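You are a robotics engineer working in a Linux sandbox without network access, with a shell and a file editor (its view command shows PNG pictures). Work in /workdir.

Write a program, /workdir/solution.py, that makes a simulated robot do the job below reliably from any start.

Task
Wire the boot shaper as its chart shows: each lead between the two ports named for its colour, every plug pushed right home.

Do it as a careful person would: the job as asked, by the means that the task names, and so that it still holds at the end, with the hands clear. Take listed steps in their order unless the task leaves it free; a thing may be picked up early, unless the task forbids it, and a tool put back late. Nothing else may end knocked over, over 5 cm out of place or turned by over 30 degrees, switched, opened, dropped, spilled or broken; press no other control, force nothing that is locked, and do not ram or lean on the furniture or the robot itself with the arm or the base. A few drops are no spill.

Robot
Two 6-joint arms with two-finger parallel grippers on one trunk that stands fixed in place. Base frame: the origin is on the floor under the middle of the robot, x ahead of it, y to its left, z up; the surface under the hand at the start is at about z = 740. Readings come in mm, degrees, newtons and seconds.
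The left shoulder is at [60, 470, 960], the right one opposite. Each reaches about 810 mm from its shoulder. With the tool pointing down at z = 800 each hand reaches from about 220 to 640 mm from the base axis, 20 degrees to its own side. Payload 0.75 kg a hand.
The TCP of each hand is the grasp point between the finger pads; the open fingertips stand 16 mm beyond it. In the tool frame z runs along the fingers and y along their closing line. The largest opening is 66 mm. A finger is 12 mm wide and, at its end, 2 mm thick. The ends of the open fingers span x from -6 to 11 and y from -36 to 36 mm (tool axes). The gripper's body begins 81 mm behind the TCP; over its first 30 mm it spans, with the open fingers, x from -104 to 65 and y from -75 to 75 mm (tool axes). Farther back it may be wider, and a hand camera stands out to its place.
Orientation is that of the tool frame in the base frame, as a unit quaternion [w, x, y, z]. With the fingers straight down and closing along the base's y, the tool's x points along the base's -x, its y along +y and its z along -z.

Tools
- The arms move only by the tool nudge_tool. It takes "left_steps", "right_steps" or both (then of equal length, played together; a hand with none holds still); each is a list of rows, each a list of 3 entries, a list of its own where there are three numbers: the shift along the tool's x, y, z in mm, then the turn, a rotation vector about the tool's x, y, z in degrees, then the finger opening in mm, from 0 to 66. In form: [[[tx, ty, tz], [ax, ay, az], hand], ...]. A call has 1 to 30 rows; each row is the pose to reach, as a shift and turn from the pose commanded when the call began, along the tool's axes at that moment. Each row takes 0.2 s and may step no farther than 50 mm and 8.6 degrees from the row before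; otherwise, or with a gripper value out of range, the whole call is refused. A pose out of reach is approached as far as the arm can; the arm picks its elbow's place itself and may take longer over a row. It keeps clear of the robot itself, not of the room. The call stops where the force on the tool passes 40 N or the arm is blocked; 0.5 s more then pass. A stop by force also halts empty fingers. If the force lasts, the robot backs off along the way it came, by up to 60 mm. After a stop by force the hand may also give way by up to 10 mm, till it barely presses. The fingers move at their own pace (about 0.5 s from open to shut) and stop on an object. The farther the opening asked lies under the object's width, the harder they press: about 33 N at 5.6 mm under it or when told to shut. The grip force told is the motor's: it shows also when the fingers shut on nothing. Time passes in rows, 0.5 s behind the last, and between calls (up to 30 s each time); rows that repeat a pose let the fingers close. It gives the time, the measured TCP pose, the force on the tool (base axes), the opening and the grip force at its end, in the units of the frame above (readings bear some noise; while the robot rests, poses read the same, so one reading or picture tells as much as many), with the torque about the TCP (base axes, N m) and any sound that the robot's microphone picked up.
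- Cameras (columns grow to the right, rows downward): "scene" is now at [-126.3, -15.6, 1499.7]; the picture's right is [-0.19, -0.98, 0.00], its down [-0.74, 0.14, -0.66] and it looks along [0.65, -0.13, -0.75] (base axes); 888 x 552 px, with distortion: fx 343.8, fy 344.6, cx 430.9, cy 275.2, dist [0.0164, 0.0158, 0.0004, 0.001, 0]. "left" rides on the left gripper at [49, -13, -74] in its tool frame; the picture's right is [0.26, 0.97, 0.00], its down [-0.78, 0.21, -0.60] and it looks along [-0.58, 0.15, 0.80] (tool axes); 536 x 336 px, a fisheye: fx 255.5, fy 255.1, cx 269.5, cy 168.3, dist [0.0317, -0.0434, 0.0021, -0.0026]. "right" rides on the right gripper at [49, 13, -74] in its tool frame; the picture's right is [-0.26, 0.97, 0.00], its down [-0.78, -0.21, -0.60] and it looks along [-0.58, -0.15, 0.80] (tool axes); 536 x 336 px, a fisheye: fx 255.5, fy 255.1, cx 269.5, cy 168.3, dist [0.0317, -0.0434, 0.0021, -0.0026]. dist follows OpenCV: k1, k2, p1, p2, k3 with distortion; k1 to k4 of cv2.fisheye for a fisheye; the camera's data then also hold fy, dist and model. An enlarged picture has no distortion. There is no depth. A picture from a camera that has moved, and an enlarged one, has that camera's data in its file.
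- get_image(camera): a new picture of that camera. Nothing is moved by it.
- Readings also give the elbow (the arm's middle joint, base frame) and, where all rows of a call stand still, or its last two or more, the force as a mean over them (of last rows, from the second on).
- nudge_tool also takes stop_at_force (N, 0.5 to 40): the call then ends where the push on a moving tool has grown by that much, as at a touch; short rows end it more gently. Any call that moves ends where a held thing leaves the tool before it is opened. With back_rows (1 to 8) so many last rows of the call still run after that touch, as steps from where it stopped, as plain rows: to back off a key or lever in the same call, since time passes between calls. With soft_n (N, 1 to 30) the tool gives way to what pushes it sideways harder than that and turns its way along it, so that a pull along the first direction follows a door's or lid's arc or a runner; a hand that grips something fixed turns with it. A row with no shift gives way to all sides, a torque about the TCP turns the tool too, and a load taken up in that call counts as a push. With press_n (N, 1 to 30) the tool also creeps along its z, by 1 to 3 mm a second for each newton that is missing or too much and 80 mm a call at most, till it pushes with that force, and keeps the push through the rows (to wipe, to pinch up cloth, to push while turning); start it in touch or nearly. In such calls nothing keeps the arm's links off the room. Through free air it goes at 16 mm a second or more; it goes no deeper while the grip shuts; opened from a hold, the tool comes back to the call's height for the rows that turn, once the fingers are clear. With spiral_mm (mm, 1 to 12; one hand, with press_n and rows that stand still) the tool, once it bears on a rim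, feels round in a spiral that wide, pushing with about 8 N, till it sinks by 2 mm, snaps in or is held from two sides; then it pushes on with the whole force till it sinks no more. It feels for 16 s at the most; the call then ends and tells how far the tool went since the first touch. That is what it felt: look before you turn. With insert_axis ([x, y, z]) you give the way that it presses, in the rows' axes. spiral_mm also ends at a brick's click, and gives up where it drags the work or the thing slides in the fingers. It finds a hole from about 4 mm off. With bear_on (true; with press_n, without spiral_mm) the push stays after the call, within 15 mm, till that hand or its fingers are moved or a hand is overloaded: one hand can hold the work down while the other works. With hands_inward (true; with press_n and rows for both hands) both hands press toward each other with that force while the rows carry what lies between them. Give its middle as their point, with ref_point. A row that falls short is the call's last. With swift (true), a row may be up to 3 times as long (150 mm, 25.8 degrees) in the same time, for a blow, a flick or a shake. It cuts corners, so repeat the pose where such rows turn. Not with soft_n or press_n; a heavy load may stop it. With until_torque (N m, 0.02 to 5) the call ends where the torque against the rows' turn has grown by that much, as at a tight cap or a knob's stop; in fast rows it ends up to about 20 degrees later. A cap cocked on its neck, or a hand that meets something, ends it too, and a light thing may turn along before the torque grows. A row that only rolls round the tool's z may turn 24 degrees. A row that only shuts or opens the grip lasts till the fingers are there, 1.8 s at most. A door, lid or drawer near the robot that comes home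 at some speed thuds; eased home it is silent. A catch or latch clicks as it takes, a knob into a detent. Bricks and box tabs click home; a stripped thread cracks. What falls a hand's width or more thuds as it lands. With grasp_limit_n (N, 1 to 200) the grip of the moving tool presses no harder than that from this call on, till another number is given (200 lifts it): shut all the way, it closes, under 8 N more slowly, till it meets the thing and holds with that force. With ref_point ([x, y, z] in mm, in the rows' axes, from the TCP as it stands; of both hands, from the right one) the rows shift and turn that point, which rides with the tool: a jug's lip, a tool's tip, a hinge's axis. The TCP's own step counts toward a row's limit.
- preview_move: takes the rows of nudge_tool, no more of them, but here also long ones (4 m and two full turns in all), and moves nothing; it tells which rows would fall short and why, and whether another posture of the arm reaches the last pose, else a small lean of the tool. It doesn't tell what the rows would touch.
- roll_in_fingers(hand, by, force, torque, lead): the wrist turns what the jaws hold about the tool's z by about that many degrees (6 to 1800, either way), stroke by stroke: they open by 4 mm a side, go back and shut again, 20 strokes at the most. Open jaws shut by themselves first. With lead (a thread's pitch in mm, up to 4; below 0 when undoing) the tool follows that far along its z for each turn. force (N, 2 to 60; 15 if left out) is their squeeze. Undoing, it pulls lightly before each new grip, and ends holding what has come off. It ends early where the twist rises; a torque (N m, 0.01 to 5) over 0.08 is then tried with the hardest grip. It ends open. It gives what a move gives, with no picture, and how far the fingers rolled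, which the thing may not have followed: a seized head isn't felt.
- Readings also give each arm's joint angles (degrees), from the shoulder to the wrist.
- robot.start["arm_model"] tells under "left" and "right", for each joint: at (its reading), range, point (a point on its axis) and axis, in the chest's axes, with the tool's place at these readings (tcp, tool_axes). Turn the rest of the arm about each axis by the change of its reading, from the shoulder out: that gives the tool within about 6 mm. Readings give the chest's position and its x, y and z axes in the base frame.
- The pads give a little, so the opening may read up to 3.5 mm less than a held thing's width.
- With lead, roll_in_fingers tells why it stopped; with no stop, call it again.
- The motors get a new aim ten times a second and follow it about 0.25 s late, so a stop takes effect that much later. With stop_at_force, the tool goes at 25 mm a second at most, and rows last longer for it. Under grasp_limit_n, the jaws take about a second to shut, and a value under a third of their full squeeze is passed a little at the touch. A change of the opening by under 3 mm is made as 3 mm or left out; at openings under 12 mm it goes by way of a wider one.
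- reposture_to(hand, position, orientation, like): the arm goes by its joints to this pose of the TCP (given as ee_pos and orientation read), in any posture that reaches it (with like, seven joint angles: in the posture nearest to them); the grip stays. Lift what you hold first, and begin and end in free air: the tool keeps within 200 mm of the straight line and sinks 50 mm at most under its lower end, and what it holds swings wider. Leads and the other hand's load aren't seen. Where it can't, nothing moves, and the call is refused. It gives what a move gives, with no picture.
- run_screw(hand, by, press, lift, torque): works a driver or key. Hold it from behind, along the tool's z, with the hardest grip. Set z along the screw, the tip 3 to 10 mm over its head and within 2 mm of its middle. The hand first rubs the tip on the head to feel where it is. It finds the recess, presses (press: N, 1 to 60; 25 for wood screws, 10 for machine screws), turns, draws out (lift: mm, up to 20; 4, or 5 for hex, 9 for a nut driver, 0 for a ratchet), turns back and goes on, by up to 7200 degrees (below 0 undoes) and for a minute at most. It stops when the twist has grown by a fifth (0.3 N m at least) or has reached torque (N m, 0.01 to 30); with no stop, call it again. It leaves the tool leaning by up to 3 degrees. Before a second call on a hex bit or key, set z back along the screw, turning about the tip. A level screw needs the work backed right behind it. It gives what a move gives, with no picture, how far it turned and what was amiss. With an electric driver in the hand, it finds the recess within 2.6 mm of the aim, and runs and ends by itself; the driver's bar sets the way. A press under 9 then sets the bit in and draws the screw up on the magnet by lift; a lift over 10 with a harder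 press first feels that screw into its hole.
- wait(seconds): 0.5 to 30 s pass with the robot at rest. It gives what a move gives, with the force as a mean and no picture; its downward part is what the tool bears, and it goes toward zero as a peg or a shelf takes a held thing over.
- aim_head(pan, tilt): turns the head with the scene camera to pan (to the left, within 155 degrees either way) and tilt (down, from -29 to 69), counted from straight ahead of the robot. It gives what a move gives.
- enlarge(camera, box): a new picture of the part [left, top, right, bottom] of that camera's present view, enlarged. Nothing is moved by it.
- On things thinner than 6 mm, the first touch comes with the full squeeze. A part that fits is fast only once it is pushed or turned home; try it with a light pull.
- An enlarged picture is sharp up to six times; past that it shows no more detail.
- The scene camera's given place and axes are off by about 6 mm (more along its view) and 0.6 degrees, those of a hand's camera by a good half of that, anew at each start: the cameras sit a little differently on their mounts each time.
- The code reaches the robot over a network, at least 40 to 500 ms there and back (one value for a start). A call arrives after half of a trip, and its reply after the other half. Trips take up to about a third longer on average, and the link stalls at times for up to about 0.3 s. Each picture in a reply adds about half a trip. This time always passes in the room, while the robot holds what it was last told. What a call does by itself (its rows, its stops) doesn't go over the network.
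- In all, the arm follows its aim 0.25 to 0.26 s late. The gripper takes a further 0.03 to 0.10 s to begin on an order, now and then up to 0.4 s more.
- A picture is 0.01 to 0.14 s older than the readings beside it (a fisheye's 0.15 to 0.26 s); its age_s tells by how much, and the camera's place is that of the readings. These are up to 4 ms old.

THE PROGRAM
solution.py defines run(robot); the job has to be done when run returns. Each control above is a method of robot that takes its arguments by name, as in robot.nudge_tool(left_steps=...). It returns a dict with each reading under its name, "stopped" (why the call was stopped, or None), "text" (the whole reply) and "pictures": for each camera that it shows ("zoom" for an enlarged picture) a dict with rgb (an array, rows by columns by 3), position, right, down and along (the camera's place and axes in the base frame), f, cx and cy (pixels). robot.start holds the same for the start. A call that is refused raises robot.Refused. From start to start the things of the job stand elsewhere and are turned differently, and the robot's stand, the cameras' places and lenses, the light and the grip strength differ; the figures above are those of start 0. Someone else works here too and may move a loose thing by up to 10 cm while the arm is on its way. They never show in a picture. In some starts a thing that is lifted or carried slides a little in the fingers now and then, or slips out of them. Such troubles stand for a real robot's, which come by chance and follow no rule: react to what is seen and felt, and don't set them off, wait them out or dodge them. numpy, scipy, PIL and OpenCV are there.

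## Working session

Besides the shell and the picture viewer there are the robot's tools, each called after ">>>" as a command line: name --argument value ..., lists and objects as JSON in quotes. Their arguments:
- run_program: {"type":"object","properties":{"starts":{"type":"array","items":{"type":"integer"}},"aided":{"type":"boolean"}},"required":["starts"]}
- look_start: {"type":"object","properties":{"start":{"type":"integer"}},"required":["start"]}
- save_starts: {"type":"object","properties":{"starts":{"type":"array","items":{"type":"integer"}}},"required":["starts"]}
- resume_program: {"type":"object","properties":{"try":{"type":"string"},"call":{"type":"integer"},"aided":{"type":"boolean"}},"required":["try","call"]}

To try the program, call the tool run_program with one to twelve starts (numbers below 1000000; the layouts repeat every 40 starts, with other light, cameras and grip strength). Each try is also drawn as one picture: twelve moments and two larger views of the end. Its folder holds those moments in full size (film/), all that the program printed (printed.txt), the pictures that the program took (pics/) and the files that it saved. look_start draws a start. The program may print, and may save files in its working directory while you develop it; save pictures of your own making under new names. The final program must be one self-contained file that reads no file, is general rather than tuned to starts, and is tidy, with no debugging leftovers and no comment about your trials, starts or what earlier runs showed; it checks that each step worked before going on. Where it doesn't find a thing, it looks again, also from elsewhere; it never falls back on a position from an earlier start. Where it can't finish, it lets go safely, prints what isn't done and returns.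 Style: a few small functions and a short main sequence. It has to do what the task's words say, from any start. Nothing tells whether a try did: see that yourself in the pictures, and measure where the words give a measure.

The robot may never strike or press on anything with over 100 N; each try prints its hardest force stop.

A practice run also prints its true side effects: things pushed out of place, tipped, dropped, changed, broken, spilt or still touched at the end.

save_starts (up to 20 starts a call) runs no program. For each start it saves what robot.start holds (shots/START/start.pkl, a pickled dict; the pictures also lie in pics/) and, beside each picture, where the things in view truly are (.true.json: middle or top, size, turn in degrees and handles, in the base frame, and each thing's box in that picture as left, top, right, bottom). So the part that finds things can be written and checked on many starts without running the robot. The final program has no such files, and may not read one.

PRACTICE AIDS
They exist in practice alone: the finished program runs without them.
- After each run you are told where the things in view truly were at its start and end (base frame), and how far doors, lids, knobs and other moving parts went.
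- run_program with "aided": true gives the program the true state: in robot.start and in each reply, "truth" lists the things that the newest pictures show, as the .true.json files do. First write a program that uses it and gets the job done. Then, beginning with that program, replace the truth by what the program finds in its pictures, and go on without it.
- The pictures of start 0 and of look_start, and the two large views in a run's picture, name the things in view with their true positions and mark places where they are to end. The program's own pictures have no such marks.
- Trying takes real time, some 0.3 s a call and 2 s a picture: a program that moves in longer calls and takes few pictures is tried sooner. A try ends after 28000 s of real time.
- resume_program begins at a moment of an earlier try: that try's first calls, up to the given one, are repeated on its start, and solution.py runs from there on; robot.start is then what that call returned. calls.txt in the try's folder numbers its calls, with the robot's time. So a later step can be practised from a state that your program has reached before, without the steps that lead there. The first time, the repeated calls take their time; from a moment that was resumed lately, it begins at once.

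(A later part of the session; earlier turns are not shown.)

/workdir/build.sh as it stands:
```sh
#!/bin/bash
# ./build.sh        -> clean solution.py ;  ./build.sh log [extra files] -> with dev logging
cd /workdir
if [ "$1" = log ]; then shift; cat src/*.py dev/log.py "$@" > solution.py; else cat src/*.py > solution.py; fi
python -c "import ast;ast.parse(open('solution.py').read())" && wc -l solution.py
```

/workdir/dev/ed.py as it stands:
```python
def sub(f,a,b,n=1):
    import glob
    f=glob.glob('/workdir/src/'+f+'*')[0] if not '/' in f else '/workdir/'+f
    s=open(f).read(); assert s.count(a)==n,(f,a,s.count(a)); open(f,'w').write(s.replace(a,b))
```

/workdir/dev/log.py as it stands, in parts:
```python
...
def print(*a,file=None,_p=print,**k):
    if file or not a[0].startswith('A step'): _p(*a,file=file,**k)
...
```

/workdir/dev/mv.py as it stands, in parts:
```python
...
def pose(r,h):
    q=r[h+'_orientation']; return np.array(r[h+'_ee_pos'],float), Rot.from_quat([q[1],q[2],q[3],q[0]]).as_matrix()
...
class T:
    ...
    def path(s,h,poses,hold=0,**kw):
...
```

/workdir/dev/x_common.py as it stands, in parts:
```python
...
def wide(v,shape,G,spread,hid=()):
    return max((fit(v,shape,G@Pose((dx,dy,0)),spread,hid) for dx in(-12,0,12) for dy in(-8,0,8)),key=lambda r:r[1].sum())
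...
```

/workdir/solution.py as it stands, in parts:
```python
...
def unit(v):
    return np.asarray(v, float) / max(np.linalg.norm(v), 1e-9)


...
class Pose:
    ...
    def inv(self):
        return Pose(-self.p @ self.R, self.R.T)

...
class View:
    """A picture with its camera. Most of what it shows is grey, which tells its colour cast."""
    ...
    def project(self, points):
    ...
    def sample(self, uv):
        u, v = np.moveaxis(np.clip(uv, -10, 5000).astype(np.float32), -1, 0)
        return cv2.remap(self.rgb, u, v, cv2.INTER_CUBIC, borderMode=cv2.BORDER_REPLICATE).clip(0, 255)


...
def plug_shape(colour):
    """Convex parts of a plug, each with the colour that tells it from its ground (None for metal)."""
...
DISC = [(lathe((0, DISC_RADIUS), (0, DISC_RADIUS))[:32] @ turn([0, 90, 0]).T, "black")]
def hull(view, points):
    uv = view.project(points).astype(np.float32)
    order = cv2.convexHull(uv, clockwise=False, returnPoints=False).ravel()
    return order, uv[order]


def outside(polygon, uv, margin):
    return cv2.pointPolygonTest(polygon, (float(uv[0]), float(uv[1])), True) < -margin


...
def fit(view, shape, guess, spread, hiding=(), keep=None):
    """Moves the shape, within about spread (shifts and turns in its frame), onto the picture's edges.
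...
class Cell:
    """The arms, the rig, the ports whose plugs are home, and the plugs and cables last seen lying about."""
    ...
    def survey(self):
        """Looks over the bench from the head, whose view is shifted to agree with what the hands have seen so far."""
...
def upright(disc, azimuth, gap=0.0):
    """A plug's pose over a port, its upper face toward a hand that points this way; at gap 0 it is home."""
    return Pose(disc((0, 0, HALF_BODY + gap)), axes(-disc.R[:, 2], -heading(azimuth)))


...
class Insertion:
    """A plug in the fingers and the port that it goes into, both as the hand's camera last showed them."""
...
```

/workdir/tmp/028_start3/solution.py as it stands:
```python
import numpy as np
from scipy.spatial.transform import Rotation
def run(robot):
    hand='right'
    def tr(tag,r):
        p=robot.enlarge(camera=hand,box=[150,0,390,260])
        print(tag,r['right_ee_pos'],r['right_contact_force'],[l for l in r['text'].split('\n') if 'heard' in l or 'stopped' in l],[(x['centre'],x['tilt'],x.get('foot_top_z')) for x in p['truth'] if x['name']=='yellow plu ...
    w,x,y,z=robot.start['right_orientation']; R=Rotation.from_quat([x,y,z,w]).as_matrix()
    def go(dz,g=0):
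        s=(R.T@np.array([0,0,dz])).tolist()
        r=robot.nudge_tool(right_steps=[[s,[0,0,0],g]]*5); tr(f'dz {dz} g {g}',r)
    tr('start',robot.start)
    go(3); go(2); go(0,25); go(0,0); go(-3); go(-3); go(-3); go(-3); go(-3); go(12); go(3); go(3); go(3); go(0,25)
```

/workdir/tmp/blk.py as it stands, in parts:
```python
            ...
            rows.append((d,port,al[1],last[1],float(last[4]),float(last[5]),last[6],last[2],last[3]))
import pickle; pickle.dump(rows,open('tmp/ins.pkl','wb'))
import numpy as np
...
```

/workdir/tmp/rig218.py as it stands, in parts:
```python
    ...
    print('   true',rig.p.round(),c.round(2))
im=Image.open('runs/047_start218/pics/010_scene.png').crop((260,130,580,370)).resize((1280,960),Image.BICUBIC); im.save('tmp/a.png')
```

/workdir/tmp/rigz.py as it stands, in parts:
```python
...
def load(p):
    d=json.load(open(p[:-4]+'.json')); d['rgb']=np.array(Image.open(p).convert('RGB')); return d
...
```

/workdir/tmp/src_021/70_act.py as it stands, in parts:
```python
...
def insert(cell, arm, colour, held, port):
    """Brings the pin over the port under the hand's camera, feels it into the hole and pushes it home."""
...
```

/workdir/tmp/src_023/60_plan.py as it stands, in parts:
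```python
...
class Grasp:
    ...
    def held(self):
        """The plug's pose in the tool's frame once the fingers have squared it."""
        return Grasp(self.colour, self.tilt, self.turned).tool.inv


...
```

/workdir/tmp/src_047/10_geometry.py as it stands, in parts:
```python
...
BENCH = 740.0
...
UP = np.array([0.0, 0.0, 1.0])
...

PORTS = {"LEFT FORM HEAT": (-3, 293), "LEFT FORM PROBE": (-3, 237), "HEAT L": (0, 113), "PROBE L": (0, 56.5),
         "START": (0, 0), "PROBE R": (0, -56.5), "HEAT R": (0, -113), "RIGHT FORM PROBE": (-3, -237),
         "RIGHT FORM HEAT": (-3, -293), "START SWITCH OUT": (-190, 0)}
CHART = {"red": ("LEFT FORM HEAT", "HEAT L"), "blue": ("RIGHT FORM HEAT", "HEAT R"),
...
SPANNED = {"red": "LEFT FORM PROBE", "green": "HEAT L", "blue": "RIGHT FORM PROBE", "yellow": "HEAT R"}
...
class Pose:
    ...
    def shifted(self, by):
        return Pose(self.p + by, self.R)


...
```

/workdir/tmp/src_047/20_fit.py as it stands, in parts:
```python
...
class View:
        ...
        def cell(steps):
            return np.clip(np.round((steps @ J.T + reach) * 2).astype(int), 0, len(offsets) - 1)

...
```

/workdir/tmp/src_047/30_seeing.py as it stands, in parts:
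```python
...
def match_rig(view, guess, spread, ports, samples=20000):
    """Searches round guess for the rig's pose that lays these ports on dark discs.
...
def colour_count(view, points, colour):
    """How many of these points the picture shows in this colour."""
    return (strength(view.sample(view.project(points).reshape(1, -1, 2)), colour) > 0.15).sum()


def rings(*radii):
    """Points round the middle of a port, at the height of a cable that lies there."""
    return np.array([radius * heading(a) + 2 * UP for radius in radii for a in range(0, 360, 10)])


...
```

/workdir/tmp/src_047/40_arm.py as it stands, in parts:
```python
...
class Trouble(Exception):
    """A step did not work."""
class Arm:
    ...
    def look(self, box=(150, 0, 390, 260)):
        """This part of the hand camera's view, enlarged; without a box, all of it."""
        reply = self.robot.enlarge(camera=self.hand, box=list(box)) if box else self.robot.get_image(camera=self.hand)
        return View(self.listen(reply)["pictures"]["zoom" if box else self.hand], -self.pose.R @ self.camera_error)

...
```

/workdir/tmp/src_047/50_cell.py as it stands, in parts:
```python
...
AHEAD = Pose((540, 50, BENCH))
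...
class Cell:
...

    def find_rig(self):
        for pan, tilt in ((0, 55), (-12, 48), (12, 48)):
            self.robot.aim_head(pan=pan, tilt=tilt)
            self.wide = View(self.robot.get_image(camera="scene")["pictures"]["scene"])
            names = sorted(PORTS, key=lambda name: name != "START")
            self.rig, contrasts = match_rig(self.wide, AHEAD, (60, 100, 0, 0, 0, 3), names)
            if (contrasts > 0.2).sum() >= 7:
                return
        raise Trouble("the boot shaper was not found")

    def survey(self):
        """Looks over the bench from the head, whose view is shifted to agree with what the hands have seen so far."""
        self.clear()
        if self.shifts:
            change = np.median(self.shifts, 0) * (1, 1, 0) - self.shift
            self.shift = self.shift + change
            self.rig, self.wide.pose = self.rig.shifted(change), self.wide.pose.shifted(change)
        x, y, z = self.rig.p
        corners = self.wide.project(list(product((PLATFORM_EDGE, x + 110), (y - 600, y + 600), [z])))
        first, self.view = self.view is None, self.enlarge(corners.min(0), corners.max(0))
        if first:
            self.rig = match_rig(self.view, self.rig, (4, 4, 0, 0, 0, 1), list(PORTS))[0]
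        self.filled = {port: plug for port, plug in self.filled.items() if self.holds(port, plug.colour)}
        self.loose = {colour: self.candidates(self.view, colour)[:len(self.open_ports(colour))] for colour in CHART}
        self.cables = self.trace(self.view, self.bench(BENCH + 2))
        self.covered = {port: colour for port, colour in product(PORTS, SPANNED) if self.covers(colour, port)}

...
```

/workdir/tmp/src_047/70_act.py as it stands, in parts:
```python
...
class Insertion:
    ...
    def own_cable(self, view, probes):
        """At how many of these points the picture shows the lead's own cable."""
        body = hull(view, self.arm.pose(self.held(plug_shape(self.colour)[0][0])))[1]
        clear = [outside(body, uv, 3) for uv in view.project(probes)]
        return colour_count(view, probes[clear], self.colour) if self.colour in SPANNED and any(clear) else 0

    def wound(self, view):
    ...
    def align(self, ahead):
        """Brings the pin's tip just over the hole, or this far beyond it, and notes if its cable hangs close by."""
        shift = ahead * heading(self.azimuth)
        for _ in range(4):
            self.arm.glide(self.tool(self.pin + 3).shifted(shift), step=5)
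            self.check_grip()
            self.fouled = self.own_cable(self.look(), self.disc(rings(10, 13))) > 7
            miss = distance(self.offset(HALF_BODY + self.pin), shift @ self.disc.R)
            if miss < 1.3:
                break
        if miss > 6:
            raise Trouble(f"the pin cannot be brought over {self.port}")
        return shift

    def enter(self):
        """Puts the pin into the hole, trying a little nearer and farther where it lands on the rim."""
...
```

```bash
cd /workdir && cat > tmp/mont.py <<'E'
import pickle,glob,cv2,numpy as np,sys
rows=[x for x in pickle.load(open('tmp/ins.pkl','rb')) if x[1]==sys.argv[1]]
ims=[]
for d,port,al,last,*_ in rows:
    f=glob.glob(f'{d}/{al}_*.vw')[0]
    v=pickle.load(open(f,'rb'))[0]
    im=cv2.imdecode(v['rgb'],1)[...,::-1]
    h,w=im.shape[:2]
    im=im[int(h*.2):int(h*.7),int(w*.22):int(w*.78)]
    im=cv2.resize((255*(im/255)**.6).astype(np.uint8),(190,185),interpolation=cv2.INTER_AREA)
    cv2.putText(im,d[5:].replace('_start','/'),(2,12),0,.4,(255,0,255),1); ims.append(im)
while len(ims)%8: ims.append(ims[0]*0)
cv2.imwrite('tmp/a.png',np.vstack([np.hstack(ims[i:i+8]) for i in range(0,len(ims),8)]))
E
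python tmp/mont.py START
```

```text
(no output)
```

View /workdir/tmp/a.png

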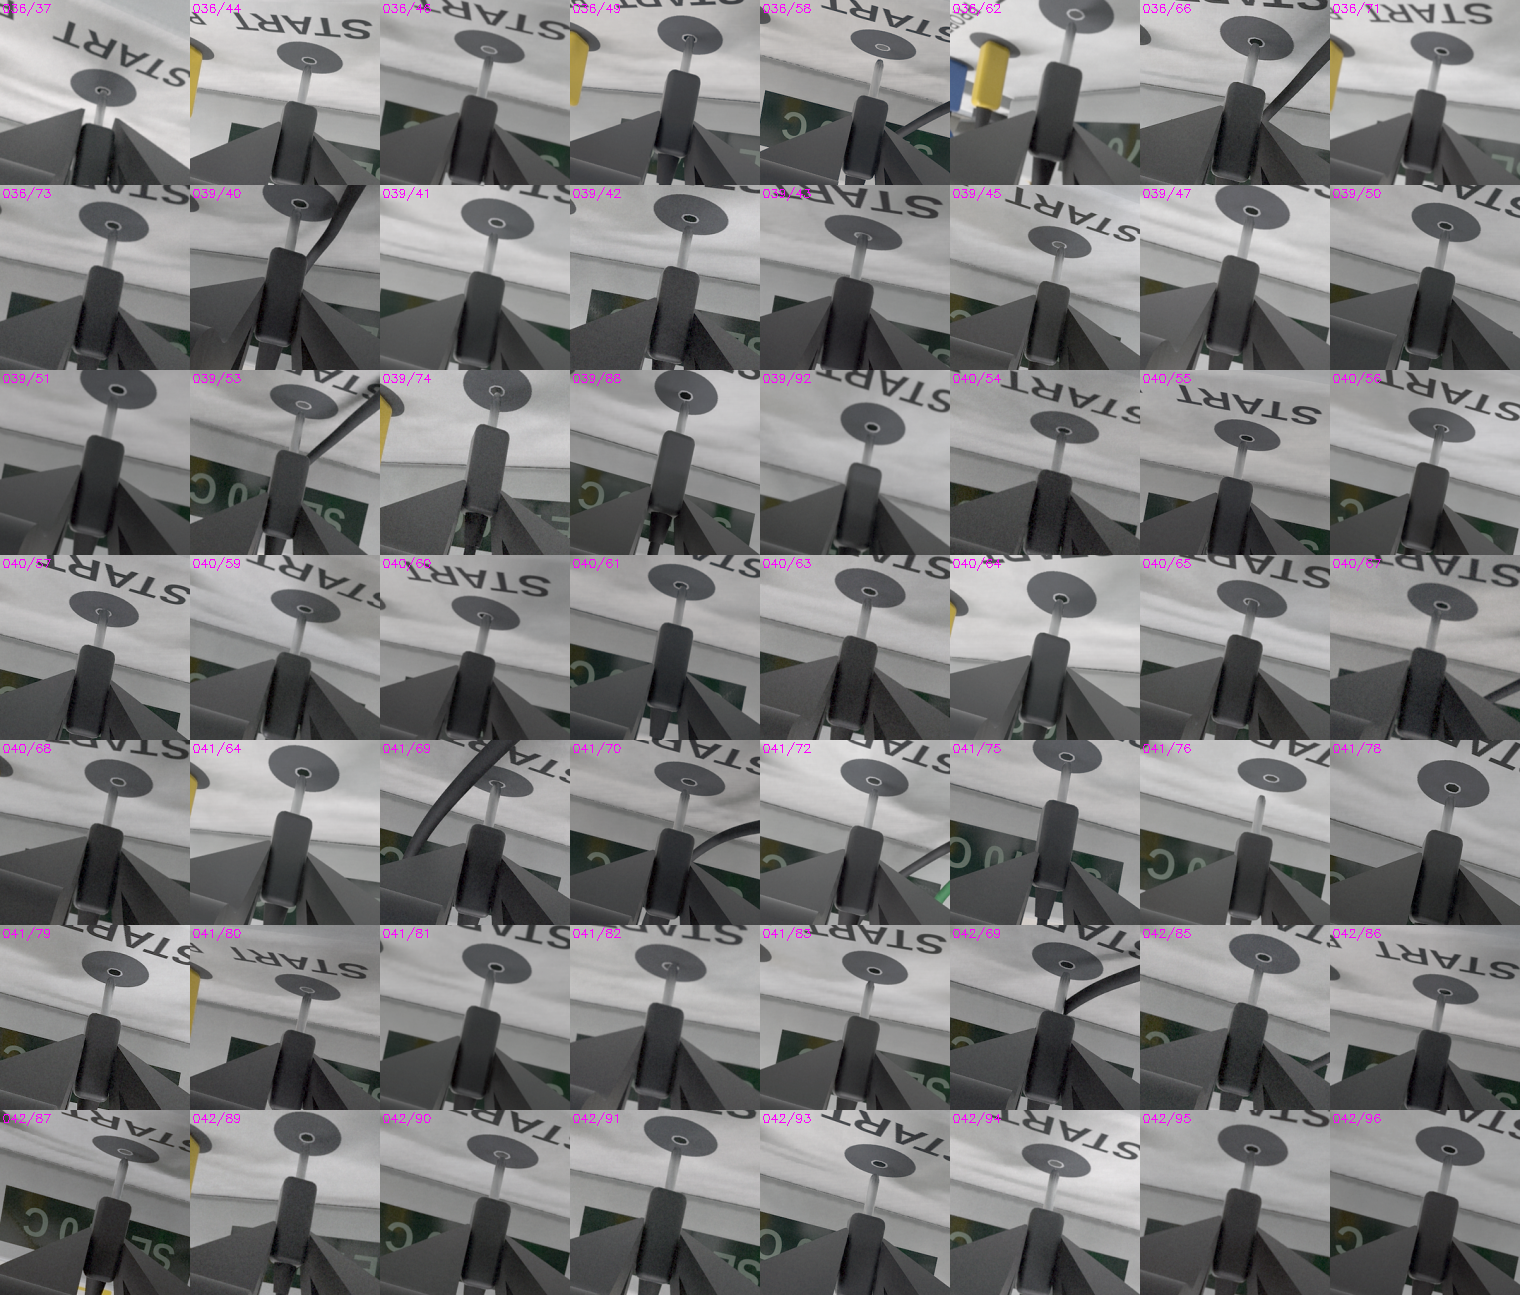

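```bash
cd /workdir && cat > tmp/det.py <<'E'
import pickle,glob,cv2,numpy as np,sys
from itertools import product
sys.path.insert(0,'.')
import solution as S
def loadv(f):
    d,fits,extra=pickle.load(open(f,'rb'))
    v=S.View.__new__(S.View); v.__dict__.update(d); v.pose=S.Pose(*d['pose']); v.rgb=cv2.imdecode(d['rgb'],1).astype(np.float32)
    return v,fits
rows=[x for x in pickle.load(open('tmp/ins.pkl','rb')) if x[1].startswith('START')]
out=[]
for d,port,al,last,*_ in rows:
    v,fits=loadv(glob.glob(f'{d}/{al}_*.vw')[0])
    D=[f for f in fits if len(f[6])==1]; H=[f for f in fits if len(f[6])==3]
    disc=S.Pose(*max(D,key=lambda f:f[6][0])[4:6]); h=max(H,key=lambda f:f[6]@S.WEIGHTS); plug=S.Pose(*h[4:6])
    probes=plug(list(product(range(16,25),(-7,-6,-5,-4,-3,3,4,5,6,7),[0])))
    hulls=[S.hull(v,p)[1] for p in (plug(S.plug_shape('black')[0][0]),disc(S.DISC[0][0]))]
    uv=np.array([q for q in v.project(probes) if all(S.outside(hh,q,3) for hh in hulls)])
    if not len(uv): print(d,port,'none'); continue
    g=v.sample(uv[None]).mean(-1)[0]
    out.append(((g<0.55*np.percentile(g,75)).sum(),len(g),round(g.min()/np.percentile(g,75),2),d[5:],port))
for o in sorted(out,reverse=True)[:14]: print(o)
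print(np.percentile([o[1] for o in out],[0,5,50,100]),np.percentile([o[2] for o in out],[5,10,25,50]))
E
python tmp/det.py
```

```text
(np.int64(25), 90, np.float32(0.0), '042_start69', 'START')
(np.int64(21), 90, np.float32(0.2), '042_start87', 'START SWITCH OUT')
(np.int64(19), 90, np.float32(0.49), '041_start76', 'START')
(np.int64(19), 90, np.float32(0.48), '036_start46', 'START')
(np.int64(17), 90, np.float32(0.45), '041_start80', 'START')
(np.int64(17), 90, np.float32(0.37), '041_start70', 'START')
(np.int64(17), 90, np.float32(0.37), '036_start58', 'START')
(np.int64(17), 68, np.float32(0.18), '036_start37', 'START')
(np.int64(14), 90, np.float32(0.44), '042_start87', 'START')
(np.int64(11), 90, np.float32(0.48), '042_start93', 'START')
(np.int64(10), 90, np.float32(0.21), '039_start45', 'START SWITCH OUT')
(np.int64(8), 90, np.float32(0.46), '042_start94', 'START')
(np.int64(8), 90, np.float32(0.45), '040_start59', 'START')
(np.int64(8), 90, np.float32(0.05), '039_start53', 'START')
[45. 65. 90. 90.] [0.29       0.44999999 0.66500002 0.79000002]
```

```bash
cd /workdir && cat >> tmp/det.py <<'E'
print('----')
out=[];
for d,port,al,last,*_ in rows:
    v,fits=loadv(glob.glob(f'{d}/{al}_*.vw')[0])
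    D=[f for f in fits if len(f[6])==1]; H=[f for f in fits if len(f[6])==3]
    disc=S.Pose(*max(D,key=lambda f:f[6][0])[4:6]); h=max(H,key=lambda f:f[6]@S.WEIGHTS); plug=S.Pose(*h[4:6])
    probes=plug(list(product(range(16,27),range(-6,7,2),[0])))
    hulls=[S.hull(v,p)[1] for p in (plug(S.plug_shape('black')[0][0]),disc(S.DISC[0][0]))]
    uv=np.array([q for q in v.project(probes) if all(S.outside(hh,q,3) for hh in hulls)])
    g=v.sample(uv[None]).mean(-1)[0]
    im=(255*(v.rgb[...,::-1].clip(0,255)/255)**.6).astype(np.uint8).copy()
    dark=g<0.33*np.percentile(g,75)
    for q,k in zip(uv,dark): cv2.circle(im,(int(q[0]),int(q[1])),1,(0,0,255) if k else (0,255,0),-1)
    H_,W_=im.shape[:2]; im=cv2.resize(im[int(H_*.1):int(H_*.7),int(W_*.2):int(W_*.8)],(300,320))
    cv2.putText(im,d[5:]+f' {dark.sum()}',(2,12),0,.4,(255,0,255),1)
    out.append((int(dark.sum()),len(g),round(float(g.min()/np.percentile(g,75)),2),d[5:],port,im))
out.sort(key=lambda o:(-o[0],o[2]))
for o in out[:10]: print(o[:5])
cv2.imwrite('tmp/a.png',np.vstack([np.hstack([o[5] for o in out[i:i+5]]) for i in (0,5)]))
E
python tmp/det.py | sed -n '/----/,$p'
```

```text
----
(14, 72, 0.0, '042_start69', 'START')
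(4, 77, 0.21, '039_start45', 'START SWITCH OUT')
(4, 45, 0.23, '036_start37', 'START')
(1, 77, 0.07, '039_start53', 'START')
(1, 77, 0.2, '042_start87', 'START SWITCH OUT')
(1, 76, 0.29, '036_start46', 'START')
(1, 72, 0.29, '042_start93', 'START SWITCH OUT')
(1, 71, 0.3, '040_start65', 'START SWITCH OUT')
(1, 77, 0.3, '041_start83', 'START')
(1, 71, 0.3, '042_start95', 'START SWITCH OUT')
```

View /workdir/tmp/a.png

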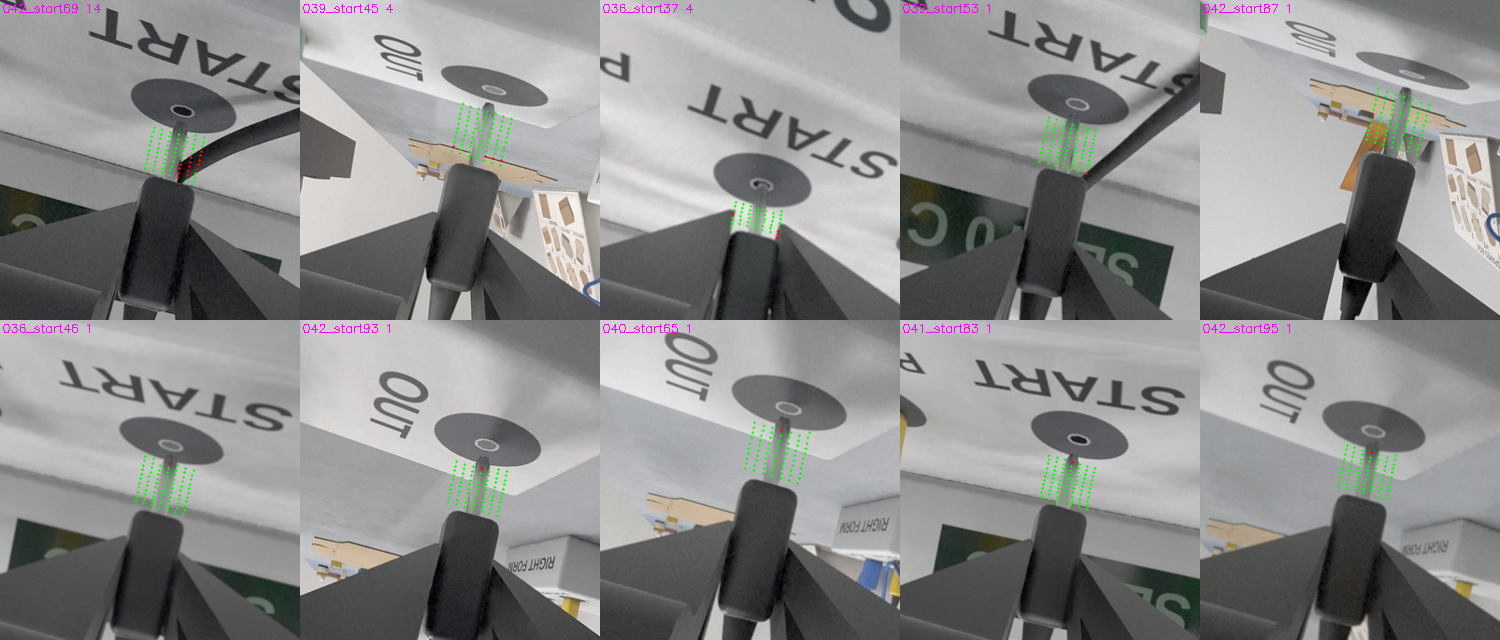

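```bash
cd /workdir && cat > tmp/e5.py <<'E'
import sys; sys.path.insert(0,'dev')
from ed import sub
sub('10','''PORTS = {"LEFT FORM HEAT": (-3, 293), "LEFT FORM PROBE": (-3, 237), "HEAT L": (0, 113), "PROBE L": (0, 56.5),
         "START": (0, 0), "PROBE R": (0, -56.5), "HEAT R": (0, -113), "RIGHT FORM PROBE": (-3, -237),
         "RIGHT FORM HEAT": (-3, -293), "START SWITCH OUT": (-190, 0)}''','''PORTS = {"LEFT FORM HEAT": (-3, 290), "LEFT FORM PROBE": (-3, 234), "HEAT L": (0, 112), "PROBE L": (0, 56),
         "START": (0, 0), "PROBE R": (0, -56), "HEAT R": (0, -112), "RIGHT FORM PROBE": (-3, -234),
         "RIGHT FORM HEAT": (-3, -290), "START SWITCH OUT": (-188, 0)}''')
sub('50','''    def find_rig(self):
        for pan, tilt in ((0, 55), (-12, 48), (12, 48)):
            self.robot.aim_head(pan=pan, tilt=tilt)
            self.wide = View(self.robot.get_image(camera="scene")["pictures"]["scene"])
            names = sorted(PORTS, key=lambda name: name != "START")
            self.rig, contrasts = match_rig(self.wide, AHEAD, (60, 100, 0, 0, 0, 3), names)
            if (contrasts > 0.2).sum() >= 7:
                return
        raise Trouble("the boot shaper was not found")
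''','''    def shift_view(self, change):
        """Corrects the place of the head's camera, and that of the rig as seen from there."""
        self.shift = self.shift + change
        self.rig, self.wide.pose = self.rig.shifted(change), self.wide.pose.shifted(change)

    def find_rig(self):
        """The rig stands on the bench, so the height at which it seems to be tells how far off the camera is."""
        names = sorted(PORTS, key=lambda name: name != "START")
        for pan, tilt in ((0, 55), (-12, 48), (12, 48)):
            self.robot.aim_head(pan=pan, tilt=tilt)
            self.wide = View(self.robot.get_image(camera="scene")["pictures"]["scene"])
            rough = match_rig(self.wide, AHEAD, (60, 100, 12, 0, 0, 3), names, 40000)[0]
            self.rig, contrasts = match_rig(self.wide, rough, (12, 6, 15, 0, 0, 1), names)
            if (contrasts > 0.2).sum() >= 7:
                return self.shift_view((BENCH - self.rig.p[2]) * UP)
        raise Trouble("the boot shaper was not found")
''')
sub('50','''            change = np.median(self.shifts, 0) * (1, 1, 0) - self.shift
            self.shift = self.shift + change
            self.rig, self.wide.pose = self.rig.shifted(change), self.wide.pose.shifted(change)
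''','''            self.shift_view((np.median(self.shifts, 0) - self.shift) * (1, 1, 0))
''')
sub('30','''def rings(*radii):''','''def unhidden(view, points, *parts):
    """Those points that lie beside all these convex parts in the picture."""
    hulls = [hull(view, part)[1] for part in parts]
    return points[[all(outside(corners, uv, 3) for corners in hulls) for uv in view.project(points)]]


def rings(*radii):''')
sub('70','''        body = hull(view, self.arm.pose(self.held(plug_shape(self.colour)[0][0])))[1]
        clear = [outside(body, uv, 3) for uv in view.project(probes)]
        return colour_count(view, probes[clear], self.colour) if self.colour in SPANNED and any(clear) else 0
''','''        probes = unhidden(view, probes, self.arm.pose(self.held(plug_shape(self.colour)[0][0])))
        return colour_count(view, probes, self.colour) if self.colour in SPANNED and len(probes) else 0

    def overhung(self, view):
        """Whether a black cable hangs right under the plug's body. It is known by being far darker than the deck."""
        plug, root = self.arm.pose @ self.held, list(product(range(16, 27), range(-6, 7, 2), [0]))
        probes = unhidden(view, plug(root), plug(plug_shape(self.colour)[0][0]), self.disc(DISC[0][0]))
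        grey = view.sample(view.project(probes)[None]).mean(-1) if len(probes) else np.ones(1)
        return (grey < np.percentile(grey, 75) / 3).sum() > 5
''')
sub('70','''            self.fouled = self.own_cable(self.look(), self.disc(rings(10, 13))) > 7
''','''            view = self.look()
            self.fouled = self.own_cable(view, self.disc(rings(10, 13))) > 7
''')
sub('70','''            raise Trouble(f"the pin cannot be brought over {self.port}")
''','''            raise Trouble(f"the pin cannot be brought over {self.port}")
        if self.port == "START" and self.cell.tries[self.colour] < 8 and self.overhung(view):
            raise Trouble("the plug would pinch its own cable")
''')
E
python tmp/e5.py && ./build.sh && ls runs/042_start85/pics | head -12 && ls shots/5 shots/5/pics && head -c 600 shots/5/pics/000_scene.true.json
```

```text
1713 solution.py
000_left.json
000_left.png
000_right.json
000_right.png
000_scene.json
000_scene.png
006_zoom.json
006_zoom.png
007_zoom.json
007_zoom.png
009_scene.json
009_scene.png
shots/5:
pics
start.pkl

shots/5/pics:
000_left.json
000_left.png
000_left.true.json
000_right.json
000_right.png
000_right.true.json
000_scene.json
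000_scene.png
000_scene.true.json
{"time_s": 0.0, "things": [{"name": "red lead", "centre": [425.0, 297.0, 744.0], "corners": [[479.0, 184.0, 747.0], [461.0, 416.0, 747.0], [385.0, 329.0, 742.0], [479.0, 184.0, 747.0]], "top_z": 748.0, "box": [338, 221, 413, 254]}, {"name": "red plug", "centre": [458.0, 447.0, 747.0], "size": [15.0, 15.0, 68.0], "yaw": -154.0, "tilt": 90, "foot_top_z": [740.0, 755.0], "box": [316, 218, 338, 225]}, {"name": "red plug", "centre": [481.0, 152.0, 747.0], "size": [15.0, 15.0, 68.0], "yaw": -9.0, "tilt": 90, "foot_top_z": [740.0, 755.0], "box": [413, 226, 436, 233]}, {"name": "green lead", "centre":
```

```bash
cd /workdir && cat > tmp/rigz2.py <<'E'
import sys,json,glob,time,os,importlib.util
import numpy as np
from PIL import Image
from multiprocessing import Pool
def mod(p,n):
    s=importlib.util.spec_from_file_location(n,p); m=importlib.util.module_from_spec(s); s.loader.exec_module(m); return m
NEW,OLD=mod('solution.py','new'),mod('tmp/solution_047.py','old')
def load(p):
    d=json.load(open(p[:-4]+'.json')); d['rgb']=np.array(Image.open(p).convert('RGB')); return d
class R:
    def __init__(s,d):
        s.all=sorted(glob.glob(d+'/pics/0[0-3]*.png')); s.sc=[p for p in s.all if p.endswith('scene.png') and not p.endswith('000_scene.png')]
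    def aim_head(s,**k): pass
    def get_image(s,**k): s.last=s.sc.pop(0); return {'pictures':{'scene':load(s.last)}}
    def enlarge(s,**k):
        z=[p for p in s.all if p>s.last and 'zoom' in p]; return {'pictures':{'zoom':load(z[0])}}
def one(d):
    n=int(d.split('start')[1])%40
    T=[t for t in json.load(open(f'shots/{n}/pics/000_scene.true.json'))['things'] if t['name'].endswith('plug')]
    out=f"{d[5:]:14s}"; res=[]
    for S in (OLD,NEW):
        S.Arm=lambda *a:None; c=S.Cell(R(d)); c.clear=lambda:None
        try: c.find_rig(); c.survey()
        except Exception as e: out+=f' | {e!r}'; res.append(None); continue
        E=[]
        for t in T:
            es=[p.p[:2]-t['centre'][:2] for p in c.loose[t['name'].split()[0]]]
            es=[e for e in es if np.hypot(*e)<45]
            if es: E.append(min(es,key=lambda e:np.hypot(*e)))
        if len(E)<2: out+=' | few'; res.append(None); continue
        E=np.array(E); m=np.median(E,0); r=np.hypot(*(E-m).T)
        out+=f" | rig {c.rig.p.round()} z{c.shift[2]:+.0f} n{len(E)} med {m.round()} res {np.median(r):.1f}/{r.max():.0f}"
        res.append((len(E),np.hypot(*m),np.median(r),r.max(),np.hypot(*E.T).max()))
    return out,res
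with Pool(2) as P:
    A=P.map(one,sorted(glob.glob('runs/04[27]_*')))
for o,_ in A: print(o)
for k in (0,1): print(np.mean([r[k] for _,r in A if r[0] and r[1]],0).round(1))
E
time OMP_NUM_THREADS=1 python tmp/rigz2.py
cat > tmp/det229.py <<'E'
import sys,json
import numpy as np
from PIL import Image
sys.path.insert(0,'.')
import solution as S
p='runs/047_start229/pics/523_zoom.png'
d=json.load(open(p[:-4]+'.json')); d['rgb']=np.array(Image.open(p).convert('RGB')); v=S.View(d); print(v.rgb.shape)
h,w=v.rgb.shape[:2]
def ray(u,vv): return v.pose.R@S.unit([(u*w/400-v.centre[0])/v.f[0],(vv*h/400-v.centre[1])/v.f[1],1])
best=None
for depth in range(85,125,5):
    disc,sh=S.fit(v,S.DISC,S.Pose(v.pose.p+depth*ray(212,145)),(4,4,4,2.5,2.5,.1))
    if best is None or sh[0]>best[1]: best=(disc,sh[0])
disc=best[0]; print(disc.p,best[1])
az=np.degrees(np.arctan2(*(disc.p-v.pose.p)[1::-1]))
fits=[S.fit(v,S.plug_shape('black'),S.upright(disc,az+a,17),(2,2,2,4,4,4)) for a in (0,180)]
plug,sh=max(fits,key=lambda f:f[1]@S.WEIGHTS); print(sh,disc.inv(plug((28,0,0))))
probes=S.unhidden(v,plug(list(S.product(range(16,27),range(-6,7,2),[0]))),plug(S.plug_shape('black')[0][0]),disc(S.DISC[0][0]))
g=v.sample(v.project(probes)[None]).mean(-1); print(len(probes),(g<np.percentile(g,75)/3).sum())
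E
python tmp/det229.py
```

```text
042_start69    | rig [488.  55. 740.] z+0 n8 med [4. 5.] res 5.6/12 | rig [485.  54. 740.] z-4 n8 med [2. 2.] res 7.0/14
042_start84    | rig [588.  -3. 740.] z+0 n10 med [5. 0.] res 4.1/13 | rig [588.  -3. 740.] z-0 n10 med [ 5. -0.] res 3.0/13
042_start85    | rig [530.  98. 740.] z+0 n9 med [-3. -1.] res 5.8/11 | rig [528.  97. 740.] z-2 n9 med [-4. -1.] res 4.5/12
042_start86    | rig [580.  45. 740.] z+0 n10 med [-5. -6.] res 4.3/15 | rig [571.  44. 740.] z-9 n10 med [-12.  -5.] res 2.4/12
042_start87    | rig [588. 105. 740.] z+0 n10 med [6. 5.] res 5.1/13 | rig [585. 105. 740.] z-3 n9 med [2. 6.] res 3.6/11
042_start89    | rig [535. -53. 740.] z+0 n10 med [ 2. -3.] res 4.9/13 | rig [537. -53. 740.] z+3 n10 med [ 4. -3.] res 3.6/12
042_start90    | rig [606. 141. 740.] z+0 n10 med [18. -9.] res 6.3/14 | rig [592. 139. 740.] z-14 n10 med [  8. -10.] res 6.8/12
042_start91    | rig [592.  58. 740.] z+0 n10 med [8. 8.] res 3.7/12 | rig [590.  57. 740.] z-2 n10 med [7. 8.] res 5.6/11
042_start93    | rig [467.  81. 740.] z+0 n9 med [-14. -20.] res 4.0/17 | rig [472.  82. 740.] z+7 n9 med [-10. -19.] res 5.7/13
042_start94    | rig [535.  50. 740.] z+0 n10 med [-1. -2.] res 3.0/16 | rig [528.  50. 740.] z-8 n10 med [-6.  0.] res 4.1/10
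042_start95    | rig [587.  53. 740.] z+0 n10 med [4. 1.] res 3.2/12 | rig [584.  53. 740.] z-3 n10 med [2. 2.] res 4.6/12
042_start96    | rig [527.  46. 740.] z+0 n10 med [-6. -4.] res 2.3/13 | rig [527.  46. 740.] z-0 n10 med [-6. -4.] res 2.3/13
047_start200   | rig [540. -46. 740.] z+0 n9 med [4. 2.] res 5.7/12 | rig [532. -46. 740.] z-9 n9 med [-2.  3.] res 4.0/11
047_start203   | rig [533.   7. 740.] z+0 n10 med [0. 8.] res 3.1/12 | rig [535.   7. 740.] z+3 n10 med [2. 7.] res 2.9/11
047_start207   | rig [563.  88. 740.] z+0 n10 med [-16. -14.] res 6.0/24 | rig [578.  87. 740.] z+16 n10 med [ -3. -16.] res 5.2/13
047_start211   | rig [581.  55. 740.] z+0 n10 med [-2.  3.] res 5.8/13 | rig [583.  55. 740.] z+2 n10 med [0. 4.] res 5.7/12
047_start214   | rig [534.  53. 740.] z+0 n10 med [2. 7.] res 7.7/17 | rig [542.  56. 740.] z+10 n10 med [8. 8.] res 5.3/12
047_start218   | Trouble('the boot shaper was not found') | rig [533.  37. 740.] z+21 n3 med [ -6. -13.] res 5.0/12
047_start222   | rig [573. -60. 740.] z+0 n10 med [-11.  -9.] res 2.9/11 | rig [571. -60. 740.] z-2 n10 med [-12.  -8.] res 3.2/12
047_start225   | rig [567.  51. 740.] z+0 n10 med [-15.   1.] res 6.6/16 | rig [574.  54. 740.] z+8 n10 med [-8.  2.] res 3.8/12
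047_start229   | rig [480.  59. 740.] z+0 n8 med [-4.  8.] res 5.8/12 | rig [477.  59. 740.] z-3 n8 med [-5.  7.] res 6.4/13
047_start233   | rig [607.  57. 740.] z+0 n10 med [18.  4.] res 5.2/15 | rig [590.  56. 740.] z-17 n10 med [6. 6.] res 6.6/12
047_start236   | rig [472.  63. 740.] z+0 n9 med [-7. 12.] res 8.5/18 | rig [479.  65. 740.] z+10 n8 med [-2. 14.] res 6.7/13
047_start244   | rig [601. -11. 740.] z+0 n10 med [ 16. -15.] res 5.7/14 | rig [593. -11. 740.] z-7 n10 med [ 10. -14.] res 6.5/14
[ 9.7 10.4  5.  14.1 21.9]
[ 9.6  9.1  4.8 12.1 19.4]
(536, 536, 3)
[490.96223172  47.38684215 793.07478892] 0.9545454545454546
[0.70652174 0.93617021 0.90909091] [-1.23785042  0.71110776  0.8695465 ]
64 12
real	1m51.263s
user	3m2.416s
sys	0m21.736s
```

```bash
cd /workdir && ./build.sh && awk 'length>120' solution.py; python -m pyflakes solution.py 2>/dev/null; cp solution.py tmp/solution_048.py; cp -r src tmp/src_048
```

```text
1713 solution.py
```

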